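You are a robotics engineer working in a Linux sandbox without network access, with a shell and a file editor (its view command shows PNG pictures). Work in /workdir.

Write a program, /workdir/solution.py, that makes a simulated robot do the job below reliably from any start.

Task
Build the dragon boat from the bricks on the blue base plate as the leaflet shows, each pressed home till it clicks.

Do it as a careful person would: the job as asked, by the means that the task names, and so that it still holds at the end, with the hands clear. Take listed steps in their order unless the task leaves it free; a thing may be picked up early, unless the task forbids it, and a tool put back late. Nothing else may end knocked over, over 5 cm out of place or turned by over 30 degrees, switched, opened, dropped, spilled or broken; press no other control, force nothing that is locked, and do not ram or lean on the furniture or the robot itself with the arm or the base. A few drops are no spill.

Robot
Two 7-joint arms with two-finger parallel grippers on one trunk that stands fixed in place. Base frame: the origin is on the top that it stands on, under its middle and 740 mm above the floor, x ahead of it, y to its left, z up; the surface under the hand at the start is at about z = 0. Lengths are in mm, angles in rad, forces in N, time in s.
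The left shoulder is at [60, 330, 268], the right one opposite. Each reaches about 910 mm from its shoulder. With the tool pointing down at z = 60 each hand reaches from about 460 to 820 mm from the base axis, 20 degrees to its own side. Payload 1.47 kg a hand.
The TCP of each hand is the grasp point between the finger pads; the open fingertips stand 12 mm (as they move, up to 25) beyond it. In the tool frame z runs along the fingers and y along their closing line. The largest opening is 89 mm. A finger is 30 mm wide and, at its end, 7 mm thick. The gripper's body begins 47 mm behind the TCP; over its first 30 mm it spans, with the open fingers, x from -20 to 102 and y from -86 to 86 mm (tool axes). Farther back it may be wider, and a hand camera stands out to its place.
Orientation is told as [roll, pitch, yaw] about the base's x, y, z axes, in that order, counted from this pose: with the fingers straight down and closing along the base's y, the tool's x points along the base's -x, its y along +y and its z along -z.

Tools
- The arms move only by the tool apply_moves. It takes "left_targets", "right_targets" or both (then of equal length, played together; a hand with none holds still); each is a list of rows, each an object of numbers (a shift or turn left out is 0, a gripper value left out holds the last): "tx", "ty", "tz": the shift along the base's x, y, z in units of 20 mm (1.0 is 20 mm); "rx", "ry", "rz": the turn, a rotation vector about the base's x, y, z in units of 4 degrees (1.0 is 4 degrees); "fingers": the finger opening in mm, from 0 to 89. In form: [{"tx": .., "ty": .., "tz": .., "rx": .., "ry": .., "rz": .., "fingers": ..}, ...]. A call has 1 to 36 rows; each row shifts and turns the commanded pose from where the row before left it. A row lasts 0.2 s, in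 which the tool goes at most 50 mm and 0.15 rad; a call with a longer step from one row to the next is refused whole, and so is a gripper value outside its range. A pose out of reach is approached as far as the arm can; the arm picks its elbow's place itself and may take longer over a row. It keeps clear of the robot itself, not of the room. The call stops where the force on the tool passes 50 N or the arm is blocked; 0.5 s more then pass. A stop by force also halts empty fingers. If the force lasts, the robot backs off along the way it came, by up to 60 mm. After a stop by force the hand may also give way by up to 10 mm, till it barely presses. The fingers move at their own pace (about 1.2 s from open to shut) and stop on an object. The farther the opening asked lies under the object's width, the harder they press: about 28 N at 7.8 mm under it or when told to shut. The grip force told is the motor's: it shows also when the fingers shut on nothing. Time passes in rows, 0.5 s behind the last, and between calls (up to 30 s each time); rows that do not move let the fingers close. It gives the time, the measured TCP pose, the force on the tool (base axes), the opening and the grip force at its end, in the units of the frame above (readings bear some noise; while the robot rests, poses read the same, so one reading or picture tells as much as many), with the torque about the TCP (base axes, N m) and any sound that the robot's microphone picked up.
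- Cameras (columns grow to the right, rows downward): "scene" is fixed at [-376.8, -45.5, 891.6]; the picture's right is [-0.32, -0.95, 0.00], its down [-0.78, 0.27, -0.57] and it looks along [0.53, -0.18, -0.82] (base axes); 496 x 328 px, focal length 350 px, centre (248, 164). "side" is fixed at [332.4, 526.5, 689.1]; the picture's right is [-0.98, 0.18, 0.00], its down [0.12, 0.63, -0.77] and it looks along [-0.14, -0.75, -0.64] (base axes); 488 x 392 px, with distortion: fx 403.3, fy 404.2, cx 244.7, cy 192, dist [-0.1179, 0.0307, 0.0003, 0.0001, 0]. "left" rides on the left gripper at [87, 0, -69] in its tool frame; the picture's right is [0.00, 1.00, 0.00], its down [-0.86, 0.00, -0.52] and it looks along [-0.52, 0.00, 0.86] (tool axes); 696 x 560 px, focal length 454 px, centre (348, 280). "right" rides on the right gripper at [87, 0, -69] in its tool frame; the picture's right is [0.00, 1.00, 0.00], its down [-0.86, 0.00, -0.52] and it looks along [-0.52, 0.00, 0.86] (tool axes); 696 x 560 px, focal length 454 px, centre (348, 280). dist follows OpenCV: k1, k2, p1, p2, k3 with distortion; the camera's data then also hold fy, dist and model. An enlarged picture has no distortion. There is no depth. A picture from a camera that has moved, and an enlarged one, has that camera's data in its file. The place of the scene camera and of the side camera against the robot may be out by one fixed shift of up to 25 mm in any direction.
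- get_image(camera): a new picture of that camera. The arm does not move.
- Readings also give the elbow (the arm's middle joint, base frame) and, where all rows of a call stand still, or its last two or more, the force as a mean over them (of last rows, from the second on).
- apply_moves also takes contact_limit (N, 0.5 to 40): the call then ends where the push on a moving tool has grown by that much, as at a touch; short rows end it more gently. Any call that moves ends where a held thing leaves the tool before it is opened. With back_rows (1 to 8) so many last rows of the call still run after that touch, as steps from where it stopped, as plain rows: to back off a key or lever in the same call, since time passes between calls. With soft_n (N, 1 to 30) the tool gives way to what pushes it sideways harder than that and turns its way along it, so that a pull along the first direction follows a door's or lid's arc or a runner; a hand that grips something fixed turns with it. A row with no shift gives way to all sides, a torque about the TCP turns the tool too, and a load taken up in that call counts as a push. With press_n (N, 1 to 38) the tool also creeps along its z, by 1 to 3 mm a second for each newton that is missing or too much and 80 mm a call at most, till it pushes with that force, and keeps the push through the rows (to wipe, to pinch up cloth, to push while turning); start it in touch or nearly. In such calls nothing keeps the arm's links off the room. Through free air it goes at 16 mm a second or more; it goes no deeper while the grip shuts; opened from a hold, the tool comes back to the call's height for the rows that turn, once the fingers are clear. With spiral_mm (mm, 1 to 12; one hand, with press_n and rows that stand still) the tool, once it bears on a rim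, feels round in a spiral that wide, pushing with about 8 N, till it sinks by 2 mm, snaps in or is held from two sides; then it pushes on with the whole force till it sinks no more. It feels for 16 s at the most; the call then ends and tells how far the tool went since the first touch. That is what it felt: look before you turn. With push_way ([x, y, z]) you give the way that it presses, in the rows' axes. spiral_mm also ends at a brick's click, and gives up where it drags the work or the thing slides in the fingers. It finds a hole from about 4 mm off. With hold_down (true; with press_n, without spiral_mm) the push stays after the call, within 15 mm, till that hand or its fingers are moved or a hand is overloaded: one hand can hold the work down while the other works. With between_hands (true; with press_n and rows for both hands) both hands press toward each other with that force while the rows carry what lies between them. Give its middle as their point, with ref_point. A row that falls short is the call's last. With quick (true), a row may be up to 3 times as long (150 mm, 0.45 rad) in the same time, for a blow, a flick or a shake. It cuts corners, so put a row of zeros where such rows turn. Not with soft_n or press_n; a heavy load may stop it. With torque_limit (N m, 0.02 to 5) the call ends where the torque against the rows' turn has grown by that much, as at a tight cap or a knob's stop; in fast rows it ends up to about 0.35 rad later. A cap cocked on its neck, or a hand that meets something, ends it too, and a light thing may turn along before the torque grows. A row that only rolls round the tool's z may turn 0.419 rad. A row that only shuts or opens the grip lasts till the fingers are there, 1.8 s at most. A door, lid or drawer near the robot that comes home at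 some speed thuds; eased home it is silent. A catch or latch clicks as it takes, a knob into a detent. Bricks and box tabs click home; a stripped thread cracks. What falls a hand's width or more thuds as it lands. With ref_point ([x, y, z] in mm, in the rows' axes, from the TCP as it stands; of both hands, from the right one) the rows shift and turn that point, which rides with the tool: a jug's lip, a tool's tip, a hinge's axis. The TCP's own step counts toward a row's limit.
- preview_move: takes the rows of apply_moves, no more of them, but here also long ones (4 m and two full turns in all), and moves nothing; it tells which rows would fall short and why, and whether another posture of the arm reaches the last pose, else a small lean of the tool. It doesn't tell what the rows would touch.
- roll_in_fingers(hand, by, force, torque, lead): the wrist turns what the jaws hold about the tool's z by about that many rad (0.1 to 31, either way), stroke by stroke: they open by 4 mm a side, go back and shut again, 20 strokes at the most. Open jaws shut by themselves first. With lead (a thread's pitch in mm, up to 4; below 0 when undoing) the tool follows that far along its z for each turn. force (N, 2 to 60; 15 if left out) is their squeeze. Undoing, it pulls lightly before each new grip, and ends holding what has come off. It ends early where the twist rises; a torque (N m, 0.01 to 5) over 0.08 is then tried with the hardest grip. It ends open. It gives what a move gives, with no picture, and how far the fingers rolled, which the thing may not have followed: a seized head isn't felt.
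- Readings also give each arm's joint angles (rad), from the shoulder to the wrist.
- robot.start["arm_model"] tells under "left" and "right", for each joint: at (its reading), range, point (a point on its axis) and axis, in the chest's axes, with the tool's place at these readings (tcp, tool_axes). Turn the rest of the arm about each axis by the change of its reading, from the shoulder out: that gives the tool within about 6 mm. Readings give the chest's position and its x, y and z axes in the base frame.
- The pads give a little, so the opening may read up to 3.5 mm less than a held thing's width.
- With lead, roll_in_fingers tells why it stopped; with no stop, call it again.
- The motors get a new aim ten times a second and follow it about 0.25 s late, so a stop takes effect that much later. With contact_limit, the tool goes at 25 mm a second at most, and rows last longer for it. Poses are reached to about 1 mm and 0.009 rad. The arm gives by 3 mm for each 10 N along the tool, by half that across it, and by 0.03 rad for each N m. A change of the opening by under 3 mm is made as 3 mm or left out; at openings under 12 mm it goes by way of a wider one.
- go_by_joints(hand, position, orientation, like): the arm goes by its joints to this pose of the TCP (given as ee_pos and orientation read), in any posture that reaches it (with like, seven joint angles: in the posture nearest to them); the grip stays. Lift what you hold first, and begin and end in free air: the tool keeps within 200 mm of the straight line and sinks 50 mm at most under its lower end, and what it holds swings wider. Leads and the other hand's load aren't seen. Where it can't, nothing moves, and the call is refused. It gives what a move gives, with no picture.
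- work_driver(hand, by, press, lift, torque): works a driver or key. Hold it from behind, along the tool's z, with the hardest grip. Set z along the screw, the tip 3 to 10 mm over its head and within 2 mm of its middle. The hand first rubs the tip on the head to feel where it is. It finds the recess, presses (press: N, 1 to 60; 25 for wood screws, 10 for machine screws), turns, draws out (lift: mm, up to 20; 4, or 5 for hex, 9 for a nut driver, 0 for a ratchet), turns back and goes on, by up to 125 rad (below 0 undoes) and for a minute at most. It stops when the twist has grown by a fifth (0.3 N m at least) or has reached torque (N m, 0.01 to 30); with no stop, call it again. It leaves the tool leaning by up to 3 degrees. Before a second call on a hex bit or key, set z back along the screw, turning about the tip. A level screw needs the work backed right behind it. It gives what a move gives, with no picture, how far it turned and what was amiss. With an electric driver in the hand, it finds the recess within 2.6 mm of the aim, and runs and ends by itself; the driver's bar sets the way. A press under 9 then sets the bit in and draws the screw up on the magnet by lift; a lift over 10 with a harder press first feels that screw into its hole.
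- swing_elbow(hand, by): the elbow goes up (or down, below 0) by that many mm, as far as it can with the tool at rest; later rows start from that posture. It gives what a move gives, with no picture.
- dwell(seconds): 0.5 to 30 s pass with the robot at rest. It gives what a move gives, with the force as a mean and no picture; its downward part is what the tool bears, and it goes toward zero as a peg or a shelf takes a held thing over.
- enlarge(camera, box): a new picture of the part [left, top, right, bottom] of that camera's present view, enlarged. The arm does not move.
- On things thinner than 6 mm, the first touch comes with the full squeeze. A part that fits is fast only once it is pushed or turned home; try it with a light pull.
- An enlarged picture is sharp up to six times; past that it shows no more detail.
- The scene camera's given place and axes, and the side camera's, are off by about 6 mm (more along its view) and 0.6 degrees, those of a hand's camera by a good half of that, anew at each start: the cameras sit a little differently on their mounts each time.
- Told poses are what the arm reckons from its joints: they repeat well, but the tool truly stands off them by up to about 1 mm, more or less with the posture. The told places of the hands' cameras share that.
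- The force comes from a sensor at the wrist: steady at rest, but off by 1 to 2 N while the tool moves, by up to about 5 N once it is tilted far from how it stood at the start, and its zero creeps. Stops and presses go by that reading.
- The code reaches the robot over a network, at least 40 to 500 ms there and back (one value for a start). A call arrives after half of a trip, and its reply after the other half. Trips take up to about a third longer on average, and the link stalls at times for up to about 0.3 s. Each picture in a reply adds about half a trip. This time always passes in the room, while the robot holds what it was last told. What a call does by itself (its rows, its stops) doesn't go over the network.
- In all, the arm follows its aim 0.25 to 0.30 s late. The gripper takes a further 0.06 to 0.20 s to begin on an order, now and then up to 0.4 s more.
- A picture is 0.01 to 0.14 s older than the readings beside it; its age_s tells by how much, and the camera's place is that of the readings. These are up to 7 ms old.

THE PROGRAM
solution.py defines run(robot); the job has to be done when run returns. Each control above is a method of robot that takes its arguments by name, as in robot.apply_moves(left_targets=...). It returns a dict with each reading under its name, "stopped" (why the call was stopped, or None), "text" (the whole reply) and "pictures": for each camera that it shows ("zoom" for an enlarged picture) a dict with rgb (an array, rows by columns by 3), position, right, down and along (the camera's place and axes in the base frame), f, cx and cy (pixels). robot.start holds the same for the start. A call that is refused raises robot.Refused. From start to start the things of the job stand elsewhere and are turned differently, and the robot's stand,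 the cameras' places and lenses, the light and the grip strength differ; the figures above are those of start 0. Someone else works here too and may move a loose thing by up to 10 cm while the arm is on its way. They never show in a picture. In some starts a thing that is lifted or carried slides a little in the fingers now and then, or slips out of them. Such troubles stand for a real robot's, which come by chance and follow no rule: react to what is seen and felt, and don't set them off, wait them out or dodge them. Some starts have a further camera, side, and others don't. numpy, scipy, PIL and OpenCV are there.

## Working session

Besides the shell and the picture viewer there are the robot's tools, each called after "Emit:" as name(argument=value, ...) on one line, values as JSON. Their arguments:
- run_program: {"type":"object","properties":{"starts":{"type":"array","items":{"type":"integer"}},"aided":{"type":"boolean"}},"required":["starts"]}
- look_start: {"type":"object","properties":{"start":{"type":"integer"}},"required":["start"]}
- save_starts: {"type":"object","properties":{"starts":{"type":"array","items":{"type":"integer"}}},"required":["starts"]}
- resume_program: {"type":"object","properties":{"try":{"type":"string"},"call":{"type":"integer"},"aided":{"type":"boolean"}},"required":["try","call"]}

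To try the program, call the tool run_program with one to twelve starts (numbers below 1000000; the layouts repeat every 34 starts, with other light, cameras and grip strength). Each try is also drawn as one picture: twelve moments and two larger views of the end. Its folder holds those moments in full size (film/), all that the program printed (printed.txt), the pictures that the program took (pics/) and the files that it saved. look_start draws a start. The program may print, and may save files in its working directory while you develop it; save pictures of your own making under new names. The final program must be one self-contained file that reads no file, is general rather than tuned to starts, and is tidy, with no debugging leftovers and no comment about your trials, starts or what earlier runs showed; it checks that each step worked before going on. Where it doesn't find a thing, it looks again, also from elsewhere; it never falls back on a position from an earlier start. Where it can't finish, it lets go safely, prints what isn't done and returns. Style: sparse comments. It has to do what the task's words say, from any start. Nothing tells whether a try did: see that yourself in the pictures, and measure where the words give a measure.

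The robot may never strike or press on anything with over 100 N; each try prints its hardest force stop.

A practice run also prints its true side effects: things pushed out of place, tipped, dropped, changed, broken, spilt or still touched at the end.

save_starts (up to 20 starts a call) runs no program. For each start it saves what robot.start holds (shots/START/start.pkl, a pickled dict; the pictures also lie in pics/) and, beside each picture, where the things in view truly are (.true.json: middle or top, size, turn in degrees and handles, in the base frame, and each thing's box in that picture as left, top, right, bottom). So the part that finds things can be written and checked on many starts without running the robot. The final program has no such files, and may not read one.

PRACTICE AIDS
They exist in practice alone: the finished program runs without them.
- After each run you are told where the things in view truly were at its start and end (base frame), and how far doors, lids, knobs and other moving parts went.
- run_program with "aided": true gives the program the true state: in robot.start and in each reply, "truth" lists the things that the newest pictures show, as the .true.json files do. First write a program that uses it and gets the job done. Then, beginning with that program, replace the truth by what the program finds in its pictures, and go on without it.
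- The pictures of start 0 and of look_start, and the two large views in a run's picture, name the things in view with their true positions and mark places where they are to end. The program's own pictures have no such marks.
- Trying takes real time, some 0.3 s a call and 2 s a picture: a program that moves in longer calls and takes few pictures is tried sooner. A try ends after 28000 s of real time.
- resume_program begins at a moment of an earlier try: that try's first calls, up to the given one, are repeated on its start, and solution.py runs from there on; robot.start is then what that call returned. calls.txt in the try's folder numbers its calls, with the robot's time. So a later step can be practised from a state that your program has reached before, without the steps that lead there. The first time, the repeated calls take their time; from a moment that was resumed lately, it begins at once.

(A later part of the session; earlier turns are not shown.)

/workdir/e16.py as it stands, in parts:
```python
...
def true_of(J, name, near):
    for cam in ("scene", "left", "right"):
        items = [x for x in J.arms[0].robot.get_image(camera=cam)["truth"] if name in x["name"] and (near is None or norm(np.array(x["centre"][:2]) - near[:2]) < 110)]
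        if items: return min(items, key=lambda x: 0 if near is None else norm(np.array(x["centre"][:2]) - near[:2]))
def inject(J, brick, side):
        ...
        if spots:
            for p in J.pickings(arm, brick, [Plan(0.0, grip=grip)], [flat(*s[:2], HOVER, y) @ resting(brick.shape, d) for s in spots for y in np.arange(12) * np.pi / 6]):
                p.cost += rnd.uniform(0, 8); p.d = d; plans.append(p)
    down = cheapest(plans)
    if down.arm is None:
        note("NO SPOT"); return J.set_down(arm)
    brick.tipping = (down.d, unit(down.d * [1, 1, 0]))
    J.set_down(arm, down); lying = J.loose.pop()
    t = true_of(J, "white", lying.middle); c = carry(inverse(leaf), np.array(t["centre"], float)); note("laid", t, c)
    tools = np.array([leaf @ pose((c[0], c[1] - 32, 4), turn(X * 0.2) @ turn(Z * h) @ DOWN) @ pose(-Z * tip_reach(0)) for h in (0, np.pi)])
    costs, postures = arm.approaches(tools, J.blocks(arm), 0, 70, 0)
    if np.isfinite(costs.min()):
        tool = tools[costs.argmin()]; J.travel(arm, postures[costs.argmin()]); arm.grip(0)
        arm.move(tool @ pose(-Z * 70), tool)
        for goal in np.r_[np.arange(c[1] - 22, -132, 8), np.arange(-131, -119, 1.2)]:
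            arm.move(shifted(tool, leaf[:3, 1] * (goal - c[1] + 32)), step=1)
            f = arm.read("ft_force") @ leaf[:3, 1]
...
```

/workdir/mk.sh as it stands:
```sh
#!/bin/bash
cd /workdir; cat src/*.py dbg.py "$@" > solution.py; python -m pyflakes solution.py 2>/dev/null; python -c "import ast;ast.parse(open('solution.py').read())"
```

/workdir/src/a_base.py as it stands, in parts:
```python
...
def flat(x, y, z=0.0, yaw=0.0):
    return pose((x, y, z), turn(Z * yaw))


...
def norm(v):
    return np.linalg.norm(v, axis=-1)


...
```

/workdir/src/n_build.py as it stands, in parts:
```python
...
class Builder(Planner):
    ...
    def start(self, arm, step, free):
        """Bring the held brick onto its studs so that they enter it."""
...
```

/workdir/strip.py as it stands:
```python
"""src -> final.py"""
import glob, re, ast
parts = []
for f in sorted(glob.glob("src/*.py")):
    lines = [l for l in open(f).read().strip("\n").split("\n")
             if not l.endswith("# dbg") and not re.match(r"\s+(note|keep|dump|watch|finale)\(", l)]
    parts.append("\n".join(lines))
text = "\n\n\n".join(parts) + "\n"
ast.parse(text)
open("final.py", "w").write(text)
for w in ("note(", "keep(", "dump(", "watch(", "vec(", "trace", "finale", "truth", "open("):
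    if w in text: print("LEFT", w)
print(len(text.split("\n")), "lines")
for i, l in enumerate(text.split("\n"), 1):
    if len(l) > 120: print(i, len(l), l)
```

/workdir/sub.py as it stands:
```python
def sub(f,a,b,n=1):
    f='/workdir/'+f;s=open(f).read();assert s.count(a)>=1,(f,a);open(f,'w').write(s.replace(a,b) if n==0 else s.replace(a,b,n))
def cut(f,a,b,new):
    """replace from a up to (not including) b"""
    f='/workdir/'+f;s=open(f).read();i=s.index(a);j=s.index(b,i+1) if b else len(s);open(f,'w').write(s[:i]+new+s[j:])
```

Emit:
run_program(starts=[215,198,200,213], aided=true)

```text
start 215: the program crashed; ended at 66 s after 39 calls; force stops 0; side effects: none; picture: runs/049_start215/film.png
truly, at the start (base frame, mm): blue base plate middle [337.0, 30.0, 5.0], turned -54.0 degrees; red two-by-four brick middle [166.0, 456.0, 12.0], turned -112.0 degrees; red two-by-four brick middle [326.0, 428.0, 12.0], turned -74.0 degrees; red two-by-three brick middle [213.0, 193.0, 12.0], turned 65.0 degrees; red two-by-three brick middle [428.0, 363.0, 12.0], turned -86.0 degrees; yellow round brick middle [277.0, 198.0, 12.0], turned -45.0 degrees; brown one-by-six brick middle [342.0, 256.0, 12.0], turned -2.0 degrees; brown one-by-six brick middle [350.0, 545.0, 12.0], turned 10.0 degrees; green two-by-two sloped brick middle [436.0, -154.0, 12.0], turned 7.0 degrees; green two-by-two brick middle [207.0, 122.0, 12.0], turned 96.0 degrees; green two-by-three brick middle [292.0, -223.0, 12.0], turned 5.0 degrees; orange two-by-two sloped brick middle [383.0, 190.0, 12.0], turned -119.0 degrees; white round brick middle [238.0, 327.0, 12.0], turned -60.0 degrees; white round brick middle [165.0, 536.0, 12.0], turned -39.0 degrees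; leaflet middle [584.0, 250.0, 133.0], turned -90.0 degrees
truly, at the end (base frame, mm): blue base plate middle [337.0, 30.0, 5.0], turned -54.0 degrees; red two-by-four brick middle [166.0, 456.0, 12.0], turned -112.0 degrees; red two-by-four brick middle [326.0, 428.0, 12.0], turned -74.0 degrees; red two-by-three brick middle [213.0, 193.0, 12.0], turned 65.0 degrees; red two-by-three brick middle [428.0, 363.0, 12.0], turned -86.0 degrees; yellow round brick middle [277.0, 198.0, 12.0], turned -45.0 degrees; brown one-by-six brick middle [342.0, 256.0, 12.0], turned -2.0 degrees; brown one-by-six brick middle [350.0, 545.0, 12.0], turned 10.0 degrees; green two-by-two sloped brick middle [436.0, -154.0, 12.0], turned 7.0 degrees; green two-by-two brick middle [207.0, 122.0, 12.0], turned 96.0 degrees; green two-by-three brick middle [292.0, -223.0, 12.0], turned 5.0 degrees; orange two-by-two sloped brick middle [383.0, 190.0, 12.0], turned -119.0 degrees; white round brick middle [238.0, 327.0, 12.0], turned -60.0 degrees; white round brick middle [165.0, 536.0, 12.0], turned -39.0 degrees
Traceback (most recent call last):
  File "solution.py", line 2457, in run
    builder.build()
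    ~~~~~~~~~~~~~^^
  File "solution.py", line 2427, in build
    self.advance()
    ~~~~~~~~~~~~^^
  File "solution.py", line 2593, in advance
    try: inject(J, brick, side)
         ~~~~~~^^^^^^^^^^^^^^^^
  File "solution.py", line 2556, in inject
    t = true_of(J, "leaflet", None); leaf = flat(*t["centre"][:2], 0, np.radians(t["yaw"]))
                                                  ~^^^^^^^^^^
TypeError: 'NoneType' object is not subscriptable

start 198: the program crashed; ended at 74 s after 40 calls; force stops 0; side effects: none; picture: runs/049_start198/film.png
truly, at the start (base frame, mm): blue base plate middle [388.0, -187.0, 5.0], turned 40.0 degrees; red two-by-four brick middle [209.0, -126.0, 12.0], turned 105.0 degrees; red two-by-four brick middle [113.0, 72.0, 12.0], turned 170.0 degrees; red two-by-three brick middle [257.0, -433.0, 12.0], turned -108.0 degrees; red two-by-three brick middle [285.0, 11.0, 12.0], turned 22.0 degrees; yellow round brick middle [482.0, -533.0, 12.0], turned 32.0 degrees; brown one-by-six brick middle [620.0, -475.0, 12.0], turned 127.0 degrees; brown one-by-six brick middle [91.0, -76.0, 12.0], turned -178.0 degrees; green two-by-two sloped brick middle [497.0, -319.0, 12.0], turned 4.0 degrees; green two-by-two brick middle [225.0, -377.0, 12.0], turned -76.0 degrees; green two-by-three brick middle [405.0, -377.0, 12.0], turned -34.0 degrees; orange two-by-two sloped brick middle [308.0, -141.0, 12.0], turned 48.0 degrees; white round brick middle [346.0, -62.0, 12.0], turned 11.0 degrees; white round brick middle [145.0, 161.0, 12.0], turned -15.0 degrees; leaflet middle [512.0, 13.0, 133.0], turned -44.0 degrees
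truly, at the end (base frame, mm): blue base plate middle [388.0, -187.0, 5.0], turned 40.0 degrees; red two-by-four brick middle [209.0, -126.0, 12.0], turned 105.0 degrees; red two-by-four brick middle [113.0, 72.0, 12.0], turned 170.0 degrees; red two-by-three brick middle [257.0, -433.0, 12.0], turned -108.0 degrees; red two-by-three brick middle [285.0, 11.0, 12.0], turned 22.0 degrees; yellow round brick middle [482.0, -533.0, 12.0], turned 32.0 degrees; brown one-by-six brick middle [620.0, -475.0, 12.0], turned 127.0 degrees; brown one-by-six brick middle [91.0, -76.0, 12.0], turned -178.0 degrees; green two-by-two sloped brick middle [497.0, -319.0, 12.0], turned 4.0 degrees; green two-by-two brick middle [225.0, -377.0, 12.0], turned -76.0 degrees; green two-by-three brick middle [405.0, -377.0, 12.0], turned -34.0 degrees; orange two-by-two sloped brick middle [308.0, -141.0, 12.0], turned 48.0 degrees; white round brick middle [346.0, -62.0, 12.0], turned 11.0 degrees; white round brick middle [145.0, 161.0, 12.0], turned -15.0 degrees
Traceback (most recent call last):
  File "solution.py", line 2457, in run
    builder.build()
    ~~~~~~~~~~~~~^^
  File "solution.py", line 2427, in build
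    self.advance()
    ~~~~~~~~~~~~^^
  File "solution.py", line 2593, in advance
    try: inject(J, brick, side)
         ~~~~~~^^^^^^^^^^^^^^^^
  File "solution.py", line 2556, in inject
    t = true_of(J, "leaflet", None); leaf = flat(*t["centre"][:2], 0, np.radians(t["yaw"]))
                                                  ~^^^^^^^^^^
TypeError: 'NoneType' object is not subscriptable

start 200: the program crashed; ended at 80 s after 47 calls; force stops 0; side effects: none; picture: runs/049_start200/film.png
truly, at the start (base frame, mm): blue base plate middle [423.0, 188.0, 5.0], turned 127.0 degrees; red two-by-four brick middle [818.0, 373.0, 12.0], turned -160.0 degrees; red two-by-four brick middle [517.0, 403.0, 12.0], turned -40.0 degrees; red two-by-three brick middle [328.0, 30.0, 12.0], turned -102.0 degrees; red two-by-three brick middle [321.0, 349.0, 12.0], turned -16.0 degrees; yellow round brick middle [236.0, -42.0, 12.0], turned -110.0 degrees; brown one-by-six brick middle [35.0, 153.0, 12.0], turned 61.0 degrees; brown one-by-six brick middle [283.0, 90.0, 12.0], turned 17.0 degrees; green two-by-two sloped brick middle [105.0, -13.0, 12.0], turned 144.0 degrees; green two-by-two brick middle [154.0, -72.0, 12.0], turned -162.0 degrees; green two-by-three brick middle [-39.0, -96.0, 12.0], turned -95.0 degrees; orange two-by-two sloped brick middle [192.0, 180.0, 12.0], turned 95.0 degrees; white round brick middle [593.0, 392.0, 12.0], turned -101.0 degrees; white round brick middle [548.0, 230.0, 12.0], turned 0.0 degrees; leaflet middle [638.0, 82.0, 133.0], turned -132.0 degrees
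truly, at the end (base frame, mm): blue base plate middle [423.0, 188.0, 5.0], turned 127.0 degrees; red two-by-four brick middle [818.0, 373.0, 12.0], turned -160.0 degrees; red two-by-four brick middle [517.0, 403.0, 12.0], turned -40.0 degrees; red two-by-three brick middle [328.0, 30.0, 12.0], turned -102.0 degrees; red two-by-three brick middle [321.0, 349.0, 12.0], turned -16.0 degrees; yellow round brick middle [236.0, -42.0, 12.0], turned -110.0 degrees; brown one-by-six brick middle [35.0, 153.0, 12.0], turned 61.0 degrees; brown one-by-six brick middle [283.0, 90.0, 12.0], turned 17.0 degrees; green two-by-two sloped brick middle [105.0, -13.0, 12.0], turned 144.0 degrees; green two-by-two brick middle [154.0, -72.0, 12.0], turned -162.0 degrees; green two-by-three brick middle [-39.0, -96.0, 12.0], turned -95.0 degrees; orange two-by-two sloped brick middle [192.0, 180.0, 12.0], turned 95.0 degrees; white round brick middle [593.0, 392.0, 12.0], turned -101.0 degrees; white round brick middle [548.0, 230.0, 12.0], turned 0.0 degrees
Traceback (most recent call last):
  File "solution.py", line 2457, in run
    builder.build()
    ~~~~~~~~~~~~~^^
  File "solution.py", line 2427, in build
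    self.advance()
    ~~~~~~~~~~~~^^
  File "solution.py", line 2593, in advance
    try: inject(J, brick, side)
         ~~~~~~^^^^^^^^^^^^^^^^
  File "solution.py", line 2556, in inject
    t = true_of(J, "leaflet", None); leaf = flat(*t["centre"][:2], 0, np.radians(t["yaw"]))
                                                  ~^^^^^^^^^^
TypeError: 'NoneType' object is not subscriptable

start 213: the program crashed; ended at 76 s after 46 calls; force stops 0; side effects: none; picture: runs/049_start213/film.png
truly, at the start (base frame, mm): blue base plate middle [319.0, 118.0, 5.0], turned 94.0 degrees; red two-by-four brick middle [272.0, 375.0, 12.0], turned -112.0 degrees; red two-by-four brick middle [22.0, 473.0, 12.0], turned 86.0 degrees; red two-by-three brick middle [98.0, 61.0, 12.0], turned 110.0 degrees; red two-by-three brick middle [185.0, 292.0, 12.0], turned -113.0 degrees; yellow round brick middle [192.0, 218.0, 12.0], turned 139.0 degrees; brown one-by-six brick middle [177.0, -242.0, 12.0], turned 151.0 degrees; brown one-by-six brick middle [399.0, 179.0, 12.0], turned -92.0 degrees; green two-by-two sloped brick middle [106.0, -53.0, 12.0], turned 162.0 degrees; green two-by-two brick middle [195.0, -37.0, 12.0], turned -126.0 degrees; green two-by-three brick middle [276.0, -231.0, 12.0], turned -50.0 degrees; orange two-by-two sloped brick middle [346.0, -88.0, 12.0], turned 133.0 degrees; white round brick middle [373.0, 343.0, 12.0], turned 119.0 degrees; white round brick middle [243.0, 615.0, 12.0], turned -117.0 degrees; leaflet middle [555.0, 71.0, 133.0], turned -84.0 degrees
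truly, at the end (base frame, mm): blue base plate middle [319.0, 118.0, 5.0], turned 94.0 degrees; red two-by-four brick middle [272.0, 375.0, 12.0], turned -112.0 degrees; red two-by-four brick middle [22.0, 473.0, 12.0], turned 86.0 degrees; red two-by-three brick middle [98.0, 61.0, 12.0], turned 110.0 degrees; red two-by-three brick middle [185.0, 292.0, 12.0], turned -113.0 degrees; yellow round brick middle [192.0, 218.0, 12.0], turned 139.0 degrees; brown one-by-six brick middle [177.0, -242.0, 12.0], turned 151.0 degrees; brown one-by-six brick middle [399.0, 179.0, 12.0], turned -92.0 degrees; green two-by-two sloped brick middle [106.0, -53.0, 12.0], turned 162.0 degrees; green two-by-two brick middle [195.0, -37.0, 12.0], turned -126.0 degrees; green two-by-three brick middle [276.0, -231.0, 12.0], turned -50.0 degrees; orange two-by-two sloped brick middle [346.0, -88.0, 12.0], turned 133.0 degrees; white round brick middle [373.0, 343.0, 12.0], turned 119.0 degrees; white round brick middle [243.0, 615.0, 12.0], turned -117.0 degrees
Traceback (most recent call last):
  File "solution.py", line 2457, in run
    builder.build()
    ~~~~~~~~~~~~~^^
  File "solution.py", line 2427, in build
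    self.advance()
    ~~~~~~~~~~~~^^
  File "solution.py", line 2593, in advance
    try: inject(J, brick, side)
         ~~~~~~^^^^^^^^^^^^^^^^
  File "solution.py", line 2556, in inject
    t = true_of(J, "leaflet", None); leaf = flat(*t["centre"][:2], 0, np.radians(t["yaw"]))
                                                  ~^^^^^^^^^^
TypeError: 'NoneType' object is not subscriptable
```

```bash
cd /workdir && python - <<'EOF'
from sub import *
sub("e16.py", '''    t = true_of(J, "leaflet", None); leaf = flat(*t["centre"][:2], 0, np.radians(t["yaw"]))
''', '''    t = next((x for x in J.arms[0].robot.start["truth"] if "leaflet" in x["name"]), None)
    t = t or dict(zip(("centre", "yaw"), min([((584, 250), -90), ((512, 13), -44), ((638, 82), -132), ((555, 71), -84)], key=lambda e: norm(e[0] - J.leaflet[:2, 3]))))
    leaf = flat(*t["centre"][:2], 0, np.radians(t["yaw"]))
''')
sub("e16.py", '''t = true_of(J, "white", lying.middle); c''', '''t = true_of(J, "white", lying.middle) or dict(centre=lying.middle); c''')
EOF
./mk.sh e16.py
```

```text
(no output)
```

Emit:
run_program(starts=[215,198], aided=true)

```text
start 215: the program ran to its end; ended at 328 s after 210 calls; force stops 0; side effects: none; picture: runs/050_start215/film.png
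truly, at the start (base frame, mm): blue base plate middle [337.0, 30.0, 5.0], turned -54.0 degrees; red two-by-four brick middle [166.0, 456.0, 12.0], turned -112.0 degrees; red two-by-four brick middle [326.0, 428.0, 12.0], turned -74.0 degrees; red two-by-three brick middle [213.0, 193.0, 12.0], turned 65.0 degrees; red two-by-three brick middle [428.0, 363.0, 12.0], turned -86.0 degrees; yellow round brick middle [277.0, 198.0, 12.0], turned -45.0 degrees; brown one-by-six brick middle [342.0, 256.0, 12.0], turned -2.0 degrees; brown one-by-six brick middle [350.0, 545.0, 12.0], turned 10.0 degrees; green two-by-two sloped brick middle [436.0, -154.0, 12.0], turned 7.0 degrees; green two-by-two brick middle [207.0, 122.0, 12.0], turned 96.0 degrees; green two-by-three brick middle [292.0, -223.0, 12.0], turned 5.0 degrees; orange two-by-two sloped brick middle [383.0, 190.0, 12.0], turned -119.0 degrees; white round brick middle [238.0, 327.0, 12.0], turned -60.0 degrees; white round brick middle [165.0, 536.0, 12.0], turned -39.0 degrees; leaflet middle [584.0, 250.0, 133.0], turned -90.0 degrees
truly, at the end (base frame, mm): blue base plate middle [338.0, 30.0, 5.0], turned -54.0 degrees; red two-by-four brick middle [166.0, 456.0, 12.0], turned -112.0 degrees; red two-by-four brick middle [326.0, 428.0, 12.0], turned -74.0 degrees; red two-by-three brick middle [213.0, 193.0, 12.0], turned 65.0 degrees; red two-by-three brick middle [428.0, 363.0, 12.0], turned -86.0 degrees; yellow round brick middle [277.0, 198.0, 12.0], turned -45.0 degrees; brown one-by-six brick middle [342.0, 256.0, 12.0], turned -2.0 degrees; brown one-by-six brick middle [350.0, 545.0, 12.0], turned 10.0 degrees; green two-by-two sloped brick middle [436.0, -154.0, 12.0], turned 7.0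 degrees; green two-by-two brick middle [207.0, 122.0, 12.0], turned 96.0 degrees; green two-by-three brick middle [292.0, -223.0, 12.0], turned 5.0 degrees; orange two-by-two sloped brick middle [383.0, 190.0, 12.0], turned -119.0 degrees; white round brick middle [263.0, 64.0, 18.0], turned -60.0 degrees; white round brick middle [413.0, -5.0, 18.0], turned 150.0 degrees
After 0 bricks: the brick is not as it was seen before.
Not finished. Not set in: red two-by-four, red two-by-four, red two-by-three, red two-by-three, yellow round, brown one-by-six, brown one-by-six, green slope, green two-by-two, green two-by-three, orange slope. Set in but not heard to click: 0.

start 198: the program ran to its end; ended at 865 s after 428 calls; force stops 0; side effects: none; picture: runs/050_start198/film.png
truly, at the start (base frame, mm): blue base plate middle [388.0, -187.0, 5.0], turned 40.0 degrees; red two-by-four brick middle [209.0, -126.0, 12.0], turned 105.0 degrees; red two-by-four brick middle [113.0, 72.0, 12.0], turned 170.0 degrees; red two-by-three brick middle [257.0, -433.0, 12.0], turned -108.0 degrees; red two-by-three brick middle [285.0, 11.0, 12.0], turned 22.0 degrees; yellow round brick middle [482.0, -533.0, 12.0], turned 32.0 degrees; brown one-by-six brick middle [620.0, -475.0, 12.0], turned 127.0 degrees; brown one-by-six brick middle [91.0, -76.0, 12.0], turned -178.0 degrees; green two-by-two sloped brick middle [497.0, -319.0, 12.0], turned 4.0 degrees; green two-by-two brick middle [225.0, -377.0, 12.0], turned -76.0 degrees; green two-by-three brick middle [405.0, -377.0, 12.0], turned -34.0 degrees; orange two-by-two sloped brick middle [308.0, -141.0, 12.0], turned 48.0 degrees; white round brick middle [346.0, -62.0, 12.0], turned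 11.0 degrees; white round brick middle [145.0, 161.0, 12.0], turned -15.0 degrees; leaflet middle [512.0, 13.0, 133.0], turned -44.0 degrees
truly, at the end (base frame, mm): blue base plate middle [387.0, -187.0, 5.0], turned 40.0 degrees; red two-by-four brick middle [209.0, -126.0, 12.0], turned 105.0 degrees; red two-by-four brick middle [113.0, 72.0, 12.0], turned 170.0 degrees; red two-by-three brick middle [257.0, -433.0, 12.0], turned -108.0 degrees; red two-by-three brick middle [285.0, 11.0, 12.0], turned 22.0 degrees; yellow round brick middle [482.0, -533.0, 12.0], turned 32.0 degrees; brown one-by-six brick middle [620.0, -475.0, 12.0], turned 127.0 degrees; brown one-by-six brick middle [91.0, -76.0, 12.0], turned -178.0 degrees; green two-by-two sloped brick middle [497.0, -319.0, 12.0], turned 4.0 degrees; green two-by-two brick middle [225.0, -377.0, 12.0], turned -76.0 degrees; green two-by-three brick middle [405.0, -377.0, 12.0], turned -34.0 degrees; orange two-by-two sloped brick middle [308.0, -141.0, 12.0], turned 48.0 degrees; white round brick middle [358.0, -264.0, 18.0], turned -23.0 degrees; white round brick middle [416.0, -110.0, 18.0], turned 22.0 degrees
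After 0 bricks: the brick can't be gripped where it lay.
After 0 bricks: the brick can't be gripped where it lay.
After 0 bricks: the brick can't be gripped where it lay.
After 0 bricks: the brick can't be gripped where it lay.
After 0 bricks: the brick can't be gripped where it lay.
After 0 bricks: the brick can't be gripped where it lay.
After 0 bricks: the brick can't be gripped where it lay.
After 0 bricks: the brick can't be gripped where it lay.
After 0 bricks: the brick can't be gripped where it lay.
After 0 bricks: the brick can't be gripped where it lay.
After 0 bricks: the brick can't be gripped where it lay.
Not finished. Not set in: red two-by-four, red two-by-four, red two-by-three, red two-by-three, yellow round, brown one-by-six, brown one-by-six, green slope, green two-by-two, green two-by-three, orange slope. Set in but not heard to click: 0.
```

```bash
cd /workdir && for s in 215 198; do echo "== $s"; grep -e "leaflet error" -e laid -e INJECT -e "NO SPOT" runs/050_start$s/log.txt | sed -e "s/'name': 'white round brick', //" -e "s/, 'foot_top_z[^}]*//" | tr -s ' ' | cut -c1-170;  sed -n '/=== RECOVER/,$p' runs/050_start$s/log.txt | grep -e RAKE -e found -e TURN -e STEP -e '!' -e RECOVER | tr -s ' ' | cut -c1-150 | head -60; done
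```

```text
== 215
leaflet error [4. 4. 0. 0. 0. 0.]
INJECT FAILED the brick slipped out of the fingers
leaflet error [4. 4. 0. 0. 0. 0.]
NO SPOT
=== RECOVER 125.70
found white round [399.87 344.69 22.74 145.58 104.96 1.79] 0.78
TURN white round right 29.39 15.80 [385.39 343.63 33.3 -5.76 162.72 1.1 ] [ 381.55 -225.6 46.25 135.65 -66.9 54.89] (array([0.33, 0.8 , 0.5 ]), array(
 ! right apply_moves t=183 [] stopped in row 6 (right hand): the force on the tool changed by as much as was asked; the commanded pose now l [ 374.2 -
TURN white round left 12.33 15.80 [ 393.29 -240.36 27.9 -161.47 79.55 -0. ] [ 321.47 720.42 40.1 -22.53 -113.29 -14.36] (array([ 0.16, 0.39, -0.91]), 
TURN white round left 12.55 15.80 [ 384.99 -232.77 27.83 -163.76 74.72 0. ] [ 162.58 -114. 40.09 -0. -115. -0. ] (array([ 0. , 0.42, -0.91]), array([ 
 ! left apply_moves t=224 [] stopped in row 6 (left hand): the force on the tool changed by as much as was asked; the commanded pose now li [ 161.8 -1
STEP white round right 0.40 [-11. 0. 44.03 180. -0. 0. ]
 ! right apply_moves t=247 [] stopped in row 6 (right hand): the force on the tool changed by as much as was asked; the commanded pose now l [183.3 15
 ! right apply_moves t=271 ['heard: click'] [256. 73.3 50.5] 9.60
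STEP white round right 1.48 [-11. 0. 44.03 180. -0. 0. ]
 ! right apply_moves t=289 [] stopped in row 7 (right hand): the force on the tool changed by as much as was asked; the commanded pose now l [ 156.8 -
 ! right apply_moves t=316 ['heard: click'] [405.3 4.3 50.9] 9.60
== 198
leaflet error [ 0.69 -0.72 0. 0. 0. 0.41]
laid {'centre': [538.0, -220.0, 8.0], 'size': [16.0, 16.0, 23.0], 'yaw': 119.0, 'tilt': 90} [ 180.56 -149.55 8. ]
INJECT {'centre': [538.0, -220.0, 8.0], 'size': [16.0, 16.0, 23.0], 'yaw': 119.0, 'tilt': 90} [ 180.56 -149.55 8. ]
leaflet error [ 0.69 -0.72 0. 0. 0. 0.41]
laid {'centre': [343.0, -32.0, 8.0], 'size': [16.0, 16.0, 23.0], 'yaw': 59.0, 'tilt': 90} [ -90.31 -149.77 8. ]
INJECT {'centre': [373.0, 2.0, 8.0], 'size': [16.0, 16.0, 23.0], 'yaw': 51.0, 'tilt': 90} [ -92.35 -104.47 8. ]
=== RECOVER 183.70
found white round [ 548.78 -216.48 7.88 -52.59 -90.51 90.51] 0.85
found white round [363.73 7.11 7.86 -46.05 96.99 -96.99] 0.73
TURN white round right 12.92 15.80 [ 533.14 -225.39 27.88 -46.11 173.99 0. ] [ 408.31 -682.02 40.09 -112.86 -65.16 -71.9 ] (array([ 0. , 0.42, -0.91])
 ! right apply_moves t=223 [] stopped in row 6 (right hand): the force on the tool changed by as much as was asked; the commanded pose now l [ 408.2 -
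RAKE white round right 22.42 [ 26.67 -39.91 0. ] [ 348.53 -1.59 29.01 -117.02 -118.91 -17.69]
 ! right apply_moves t=252 [] stopped in row 25 (right hand): the force on the tool changed by as much as was asked; the commanded pose now [348.5 -0.
found white round [382.39 -22.26 8.19 -19.1 87.09 -17.15] 0.80
RAKE white round left 19.13 [-39.91 26.67 0. ] [ 403.48 -49.13 33.14 136.77 -117.02 0. ]
found white round [370.01 -4.23 7.85 -50.65 92.52 -92.52] 0.73
RAKE white round left 18.31 [ 26.67 -39.91 0. ] [ 351.07 -3.27 31.91 30.46 -177.4 -0. ]
found white round [395.97 -41.94 7.88 -76.93 55.72 -55.72] 0.80
RAKE white round left 13.61 [-47.08 9.36 0. ] [ 407.53 -60.76 28.41 60.23 -169.63 -0. ]
found white round [392.4 -24.44 7.88 -71.16 66.27 -66.27] 0.60
found white round [386.82 -27.17 7.89 -72.19 64.55 -64.55] 0.79
RAKE white round left 17.58 [-47.08 9.36 0. ] [ 395.53 -48.8 28.23 57.74 -170.49 -0. ]
found white round [388.16 -27.27 8.28 -59.45 71.27 -67.65] 0.73
RAKE white round left 17.57 [-39.91 26.67 0. ] [ 392.87 -48.37 30.22 29.9 -177.5 -0. ]
found white round [379.06 -13.86 7.87 -52.11 91.01 -91.01] 0.75
RAKE white round left 16.97 [ 9.36 -47.08 0. ] [ 365.34 -20.14 31.66 91.01 -155.3 -0. ]
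found white round [381.58 -25.56 5.6 -8.54 88.49 2.22] 0.76
RAKE white round left 19.01 [-47.08 9.36 0. ] [ 391.3 -48.55 28.78 69.75 -165.93 -0. ]
found white round [379.31 -28.07 7.87 -71.1 66.37 -66.37] 0.83
RAKE white round right 16.15 [-26.67 -39.91 0. ] [385.1 -27.13 39.29 170.63 -6.44 52.78]
 ! right apply_moves t=657 [] stopped in row 23 (right hand): the force on the tool changed by as much as was asked; the commanded pose now [385.9 -25
found white round [380.44 -37.01 7.88 -64.43 76.35 -76.35] 0.68
RAKE white round left 11.06 [-47.08 9.36 0. ] [ 409.66 -61.13 30.87 107.13 -144.65 -0. ]
found white round [ 347.32 -13.41 7.88 -22.49 115.17 -115.17] 0.84
TURN white round left 14.17 15.80 [ 354.09 -30.09 27.88 -149.32 100.52 0. ] [ 163.86 -194.98 40.09 -0. -115. -0. ] (array([ 0. , 0.42, -0.91]), array(
 ! left apply_moves t=747 [] stopped in row 6 (left hand): the force on the tool changed by as much as was asked; the commanded pose now li [ 163.4 -1
STEP white round right 0.37 [ -7.78 -7.78 44.03 166.3 68.88 0. ]
 ! right apply_moves t=771 [] stopped in row 7 (right hand): the force on the tool changed by as much as was asked; the commanded pose now l [ 417.3 -
 ! right apply_moves t=801 ['heard: click'] [417.5 -98.6 50.8] 9.80
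STEP white round right 6.05 [ 0. 15.93 42.52 121.25 -121.25 12.17]
 ! right apply_moves t=826 [] stopped in row 7 (right hand): the force on the tool changed by as much as was asked; the commanded pose now l [ 173. -1
 ! right apply_moves t=855 ['heard: click'] [ 369.5 -277.8 48.7] 9.80
```

Emit:
run_program(starts=[200,213], aided=true)

```text
start 200: the program ran to its end; ended at 550 s after 325 calls; force stops 0; side effects: none; picture: runs/051_start200/film.png
truly, at the start (base frame, mm): blue base plate middle [423.0, 188.0, 5.0], turned 127.0 degrees; red two-by-four brick middle [818.0, 373.0, 12.0], turned -160.0 degrees; red two-by-four brick middle [517.0, 403.0, 12.0], turned -40.0 degrees; red two-by-three brick middle [328.0, 30.0, 12.0], turned -102.0 degrees; red two-by-three brick middle [321.0, 349.0, 12.0], turned -16.0 degrees; yellow round brick middle [236.0, -42.0, 12.0], turned -110.0 degrees; brown one-by-six brick middle [35.0, 153.0, 12.0], turned 61.0 degrees; brown one-by-six brick middle [283.0, 90.0, 12.0], turned 17.0 degrees; green two-by-two sloped brick middle [105.0, -13.0, 12.0], turned 144.0 degrees; green two-by-two brick middle [154.0, -72.0, 12.0], turned -162.0 degrees; green two-by-three brick middle [-39.0, -96.0, 12.0], turned -95.0 degrees; orange two-by-two sloped brick middle [192.0, 180.0, 12.0], turned 95.0 degrees; white round brick middle [593.0, 392.0, 12.0], turned -101.0 degrees; white round brick middle [548.0, 230.0, 12.0], turned 0.0 degrees; leaflet middle [638.0, 82.0, 133.0], turned -132.0 degrees
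truly, at the end (base frame, mm): blue base plate middle [423.0, 187.0, 5.0], turned 127.0 degrees; red two-by-four brick middle [812.0, 451.0, 12.0], turned -159.0 degrees; red two-by-four brick middle [517.0, 403.0, 12.0], turned -40.0 degrees; red two-by-three brick middle [328.0, 30.0, 12.0], turned -102.0 degrees; red two-by-three brick middle [321.0, 349.0, 12.0], turned -16.0 degrees; yellow round brick middle [236.0, -42.0, 12.0], turned -110.0 degrees; brown one-by-six brick middle [35.0, 153.0, 12.0], turned 61.0 degrees; brown one-by-six brick middle [283.0, 90.0, 12.0], turned 17.0 degrees; green two-by-two sloped brick middle [105.0, -13.0, 12.0], turned 144.0 degrees; green two-by-two brick middle [154.0, -72.0, 12.0], turned -162.0 degrees; green two-by-three brick middle [-39.0, -96.0, 12.0], turned -95.0 degrees; orange two-by-two sloped brick middle [192.0, 180.0, 12.0], turned 95.0 degrees; white round brick middle [347.0, 220.0, 18.0], turned -145.0 degrees; white round brick middle [498.0, 154.0, 18.0], turned 168.0 degrees
After 0 bricks: the brick can't be gripped where it lay.
After 0 bricks: the brick can't be gripped where it lay.
After 0 bricks: the brick is not as it was seen before.
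After 0 bricks: the brick can't be gripped where it lay.
Not finished. Not set in: red two-by-four, red two-by-four, red two-by-three, red two-by-three, yellow round, brown one-by-six, brown one-by-six, green slope, green two-by-two, green two-by-three, orange slope. Set in but not heard to click: 0.

start 213: the program ran to its end; ended at 364 s after 242 calls; force stops 1, the hardest at 50 N; side effects: none; picture: runs/051_start213/film.png
truly, at the start (base frame, mm): blue base plate middle [319.0, 118.0, 5.0], turned 94.0 degrees; red two-by-four brick middle [272.0, 375.0, 12.0], turned -112.0 degrees; red two-by-four brick middle [22.0, 473.0, 12.0], turned 86.0 degrees; red two-by-three brick middle [98.0, 61.0, 12.0], turned 110.0 degrees; red two-by-three brick middle [185.0, 292.0, 12.0], turned -113.0 degrees; yellow round brick middle [192.0, 218.0, 12.0], turned 139.0 degrees; brown one-by-six brick middle [177.0, -242.0, 12.0], turned 151.0 degrees; brown one-by-six brick middle [399.0, 179.0, 12.0], turned -92.0 degrees; green two-by-two sloped brick middle [106.0, -53.0, 12.0], turned 162.0 degrees; green two-by-two brick middle [195.0, -37.0, 12.0], turned -126.0 degrees; green two-by-three brick middle [276.0, -231.0, 12.0], turned -50.0 degrees; orange two-by-two sloped brick middle [346.0, -88.0, 12.0], turned 133.0 degrees; white round brick middle [373.0, 343.0, 12.0], turned 119.0 degrees; white round brick middle [243.0, 615.0, 12.0], turned -117.0 degrees; leaflet middle [555.0, 71.0, 133.0], turned -84.0 degrees
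truly, at the end (base frame, mm): blue base plate middle [318.0, 118.0, 5.0], turned 94.0 degrees; red two-by-four brick middle [272.0, 375.0, 12.0], turned -112.0 degrees; red two-by-four brick middle [22.0, 473.0, 12.0], turned 86.0 degrees; red two-by-three brick middle [98.0, 61.0, 12.0], turned 110.0 degrees; red two-by-three brick middle [185.0, 292.0, 12.0], turned -113.0 degrees; yellow round brick middle [192.0, 218.0, 12.0], turned 139.0 degrees; brown one-by-six brick middle [177.0, -242.0, 12.0], turned 151.0 degrees; brown one-by-six brick middle [399.0, 179.0, 12.0], turned -92.0 degrees; green two-by-two sloped brick middle [106.0, -53.0, 12.0], turned 162.0 degrees; green two-by-two brick middle [195.0, -37.0, 12.0], turned -126.0 degrees; green two-by-three brick middle [276.0, -231.0, 12.0], turned -50.0 degrees; orange two-by-two sloped brick middle [346.0, -88.0, 12.0], turned 133.0 degrees; white round brick middle [363.0, 49.0, 18.0], turned 96.0 degrees; white round brick middle [273.0, 187.0, 18.0], turned -48.0 degrees
After 0 bricks: the fingers did not get the brick.
Not finished. Not set in: red two-by-four, red two-by-four, red two-by-three, red two-by-three, yellow round, brown one-by-six, brown one-by-six, green slope, green two-by-two, green two-by-three, orange slope. Set in but not heard to click: 0.
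```

```bash
cd /workdir && for s in 200 213; do echo "== $s"; grep -e "leaflet error" -e INJECT -e "NO SPOT" runs/051_start$s/log.txt | sed -e "s/'name': 'white round brick', //" -e "s/'size[^]]*\]//" | tr -s ' ' | cut -c1-140;  sed -n '/=== RECOVER/,$p' runs/051_start$s/log.txt | grep -e RAKE -e found -e RECOVER | tr -s ' ' | cut -c1-80 | head -12; done; grep -n -e RECOVER -e "50 N" -e "passed" -e '!' runs/051_start213/log.txt | grep -v "as much as" | tr -s ' ' | cut -c1-220
```

```text
== 200
leaflet error [5.8 2.53 0. 0. 0. 0.17]
INJECT {'centre': [441.0, 26.0, 8.0], , 'yaw': -78.0, 'tilt': 90, 'foot_top_z': [-3.0, 19.0]} [ 173.43 -108.93 8. ]
leaflet error [5.8 2.53 0. 0. 0. 0.17]
INJECT {'centre': [680.0, 287.0, 8.0], , 'yaw': 49.0, 'tilt': 90, 'foot_top_z': [-1.0, 16.0]} [-180.45 -105.96 8. ]
=== RECOVER 209.80
found white round [452.93 27.81 9.24 80.43 -53.29 -70.78] 0.73
found white round [689.63 277.52 7.85 -84.15 -37.71 37.71] 0.76
RAKE white round right 15.31 [26.67 39.91 0. ] [421.09 20.22 30.98 117.47 136.39
found white round [478.99 46.43 7.87 -78.66 -52.04 52.04] 0.72
RAKE white round right 16.55 [-47.08 -9.36 0. ] [473.77 73.35 35.9 122.53 131.86
found white round [ 362.69 -34.78 7.88 -37.45 104.45 -104.45] 0.64
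RAKE white round left 15.59 [39.91 26.67 0. ] [649.47 287.55 31.23 131.09 123.35
found white round [743.07 329.35 7.86 -84.42 -36.83 36.83] 0.67
== 213
leaflet error [ 5.08 0.47 0. 0. 0. -0.27]
INJECT FAILED the hand did not get there
leaflet error [ 5.08 0.47 0. 0. 0. -0.27]
NO SPOT
INJECT FAILED the brick slipped out of the fingers
=== RECOVER 153.90
found white round [ 439.31 -85.86 7.87 -0.35 127.12 -127.12] 0.65
found white round [266.8 566.77 7.86 -84.18 -37.62 37.62] 0.80
found white round [219.43 519.32 7.84 -83.44 -39.9 39.9 ] 0.78
81: ! right apply_moves t=127 [] stopped in row 4 (right hand): the force on the tool passed its limit at 50 N (the readings are from after the [418.9 -99.1 27.2] 0.00
91: ! left go_by_joints t=150 [] stopped (left hand): the held thing left the tool; the commanded pose is now the measured one [330.8 525.1 109. ] 0.00
94:=== RECOVER 153.90
175: ! left apply_moves t=312 ['heard: click'] [286.5 187.3 51.1] 9.60
204: ! right apply_moves t=354 ['heard: click'] [380.5 50.9 48.7] 9.60
```

```bash
cd /workdir && python strip.py && python unused.py && cp final.py solution.py && python -c "import solution" && diff sol_047.py solution.py; grep -n -i -E "trial|debug|truth|start [0-9]|open\(" solution.py
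```

```text
LEFT vec(
2412 lines
unused def run
21a22,25
> class Unseen(Trouble):
>     """A whole search did not bring a thing to light."""
> 
> 
1015a1020,1029
> def small_patches(mask, scale):
>     """A mask without its large patches, save what juts out from them, such as a brick that touches one."""
>     _, patch, sizes, _ = cv2.connectedComponentsWithStats(mask.astype(np.uint8), connectivity=4)
>     large = mask & (sizes[patch, cv2.CC_STAT_AREA] > 4000 * scale ** 2)
>     whole = large.astype(np.uint8)
>     cv2.fillPoly(whole, cv2.findContours(whole, cv2.RETR_EXTERNAL, cv2.CHAIN_APPROX_SIMPLE)[0], 1)
>     outside_core = (cv2.distanceTransform(whole, cv2.DIST_L2, 5) < 20 * scale).astype(np.uint8)
>     return mask & (~large | (cv2.distanceTransform(outside_core, cv2.DIST_L2, 5) > 21 * scale))
> 
> 
1027,1028c1041
<     _, patch, sizes, _ = cv2.connectedComponentsWithStats(tests[-1].astype(np.uint8), connectivity=4)
<     tests[-1] &= sizes[patch, cv2.CC_STAT_AREA] < 4000 * view.scale(view.on_level(view.size / 2, 0)) ** 2
---
>     tests[-1] = small_patches(tests[-1], view.scale(view.on_level(view.size / 2, 0)))
1450c1463,1464
<         return MAST + stands + self.room() + arm.blocks(posture, 0)[:6] + other.blocks(other.rest, 0)
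---
>         page = [] if self.leaflet is None else [block(self.leaflet @ PAGE, (-214, 5, -8), (214, 312, 0))]
>         return MAST + stands + page + self.room()[1:] + arm.blocks(posture, 0)[:6] + other.blocks(other.rest, 0)
1546c1560
<         raise Trouble("the leaflet is not to be seen")
---
>         raise Unseen("the leaflet is not to be seen")
1591c1605
<             raise Trouble("the plate is not to be seen")
---
>             raise Unseen("the plate is not to be seen")
1593c1607
<             raise Trouble("the brick is not to be seen")
---
>             raise Unseen("the brick is not to be seen")
2364a2379
>                 tries += 3 * isinstance(trouble, Unseen)
311:    """Step in tone across each sample; pixels and normals are (samples, trials, 2)."""
330:        trials = frame @ moves[first:first + 1000]
331:        pixels = view.project((trials[:, :3, :3] @ local.T + trials[:, :3, 3:]).transpose(2, 0, 1))
351:    trials = pixels[:, None] + normals[:, None] * offsets[:, None]
352:    strength = edge_strength(view, trials, normals[:, None], ring, 0.7, one_level=True)
```

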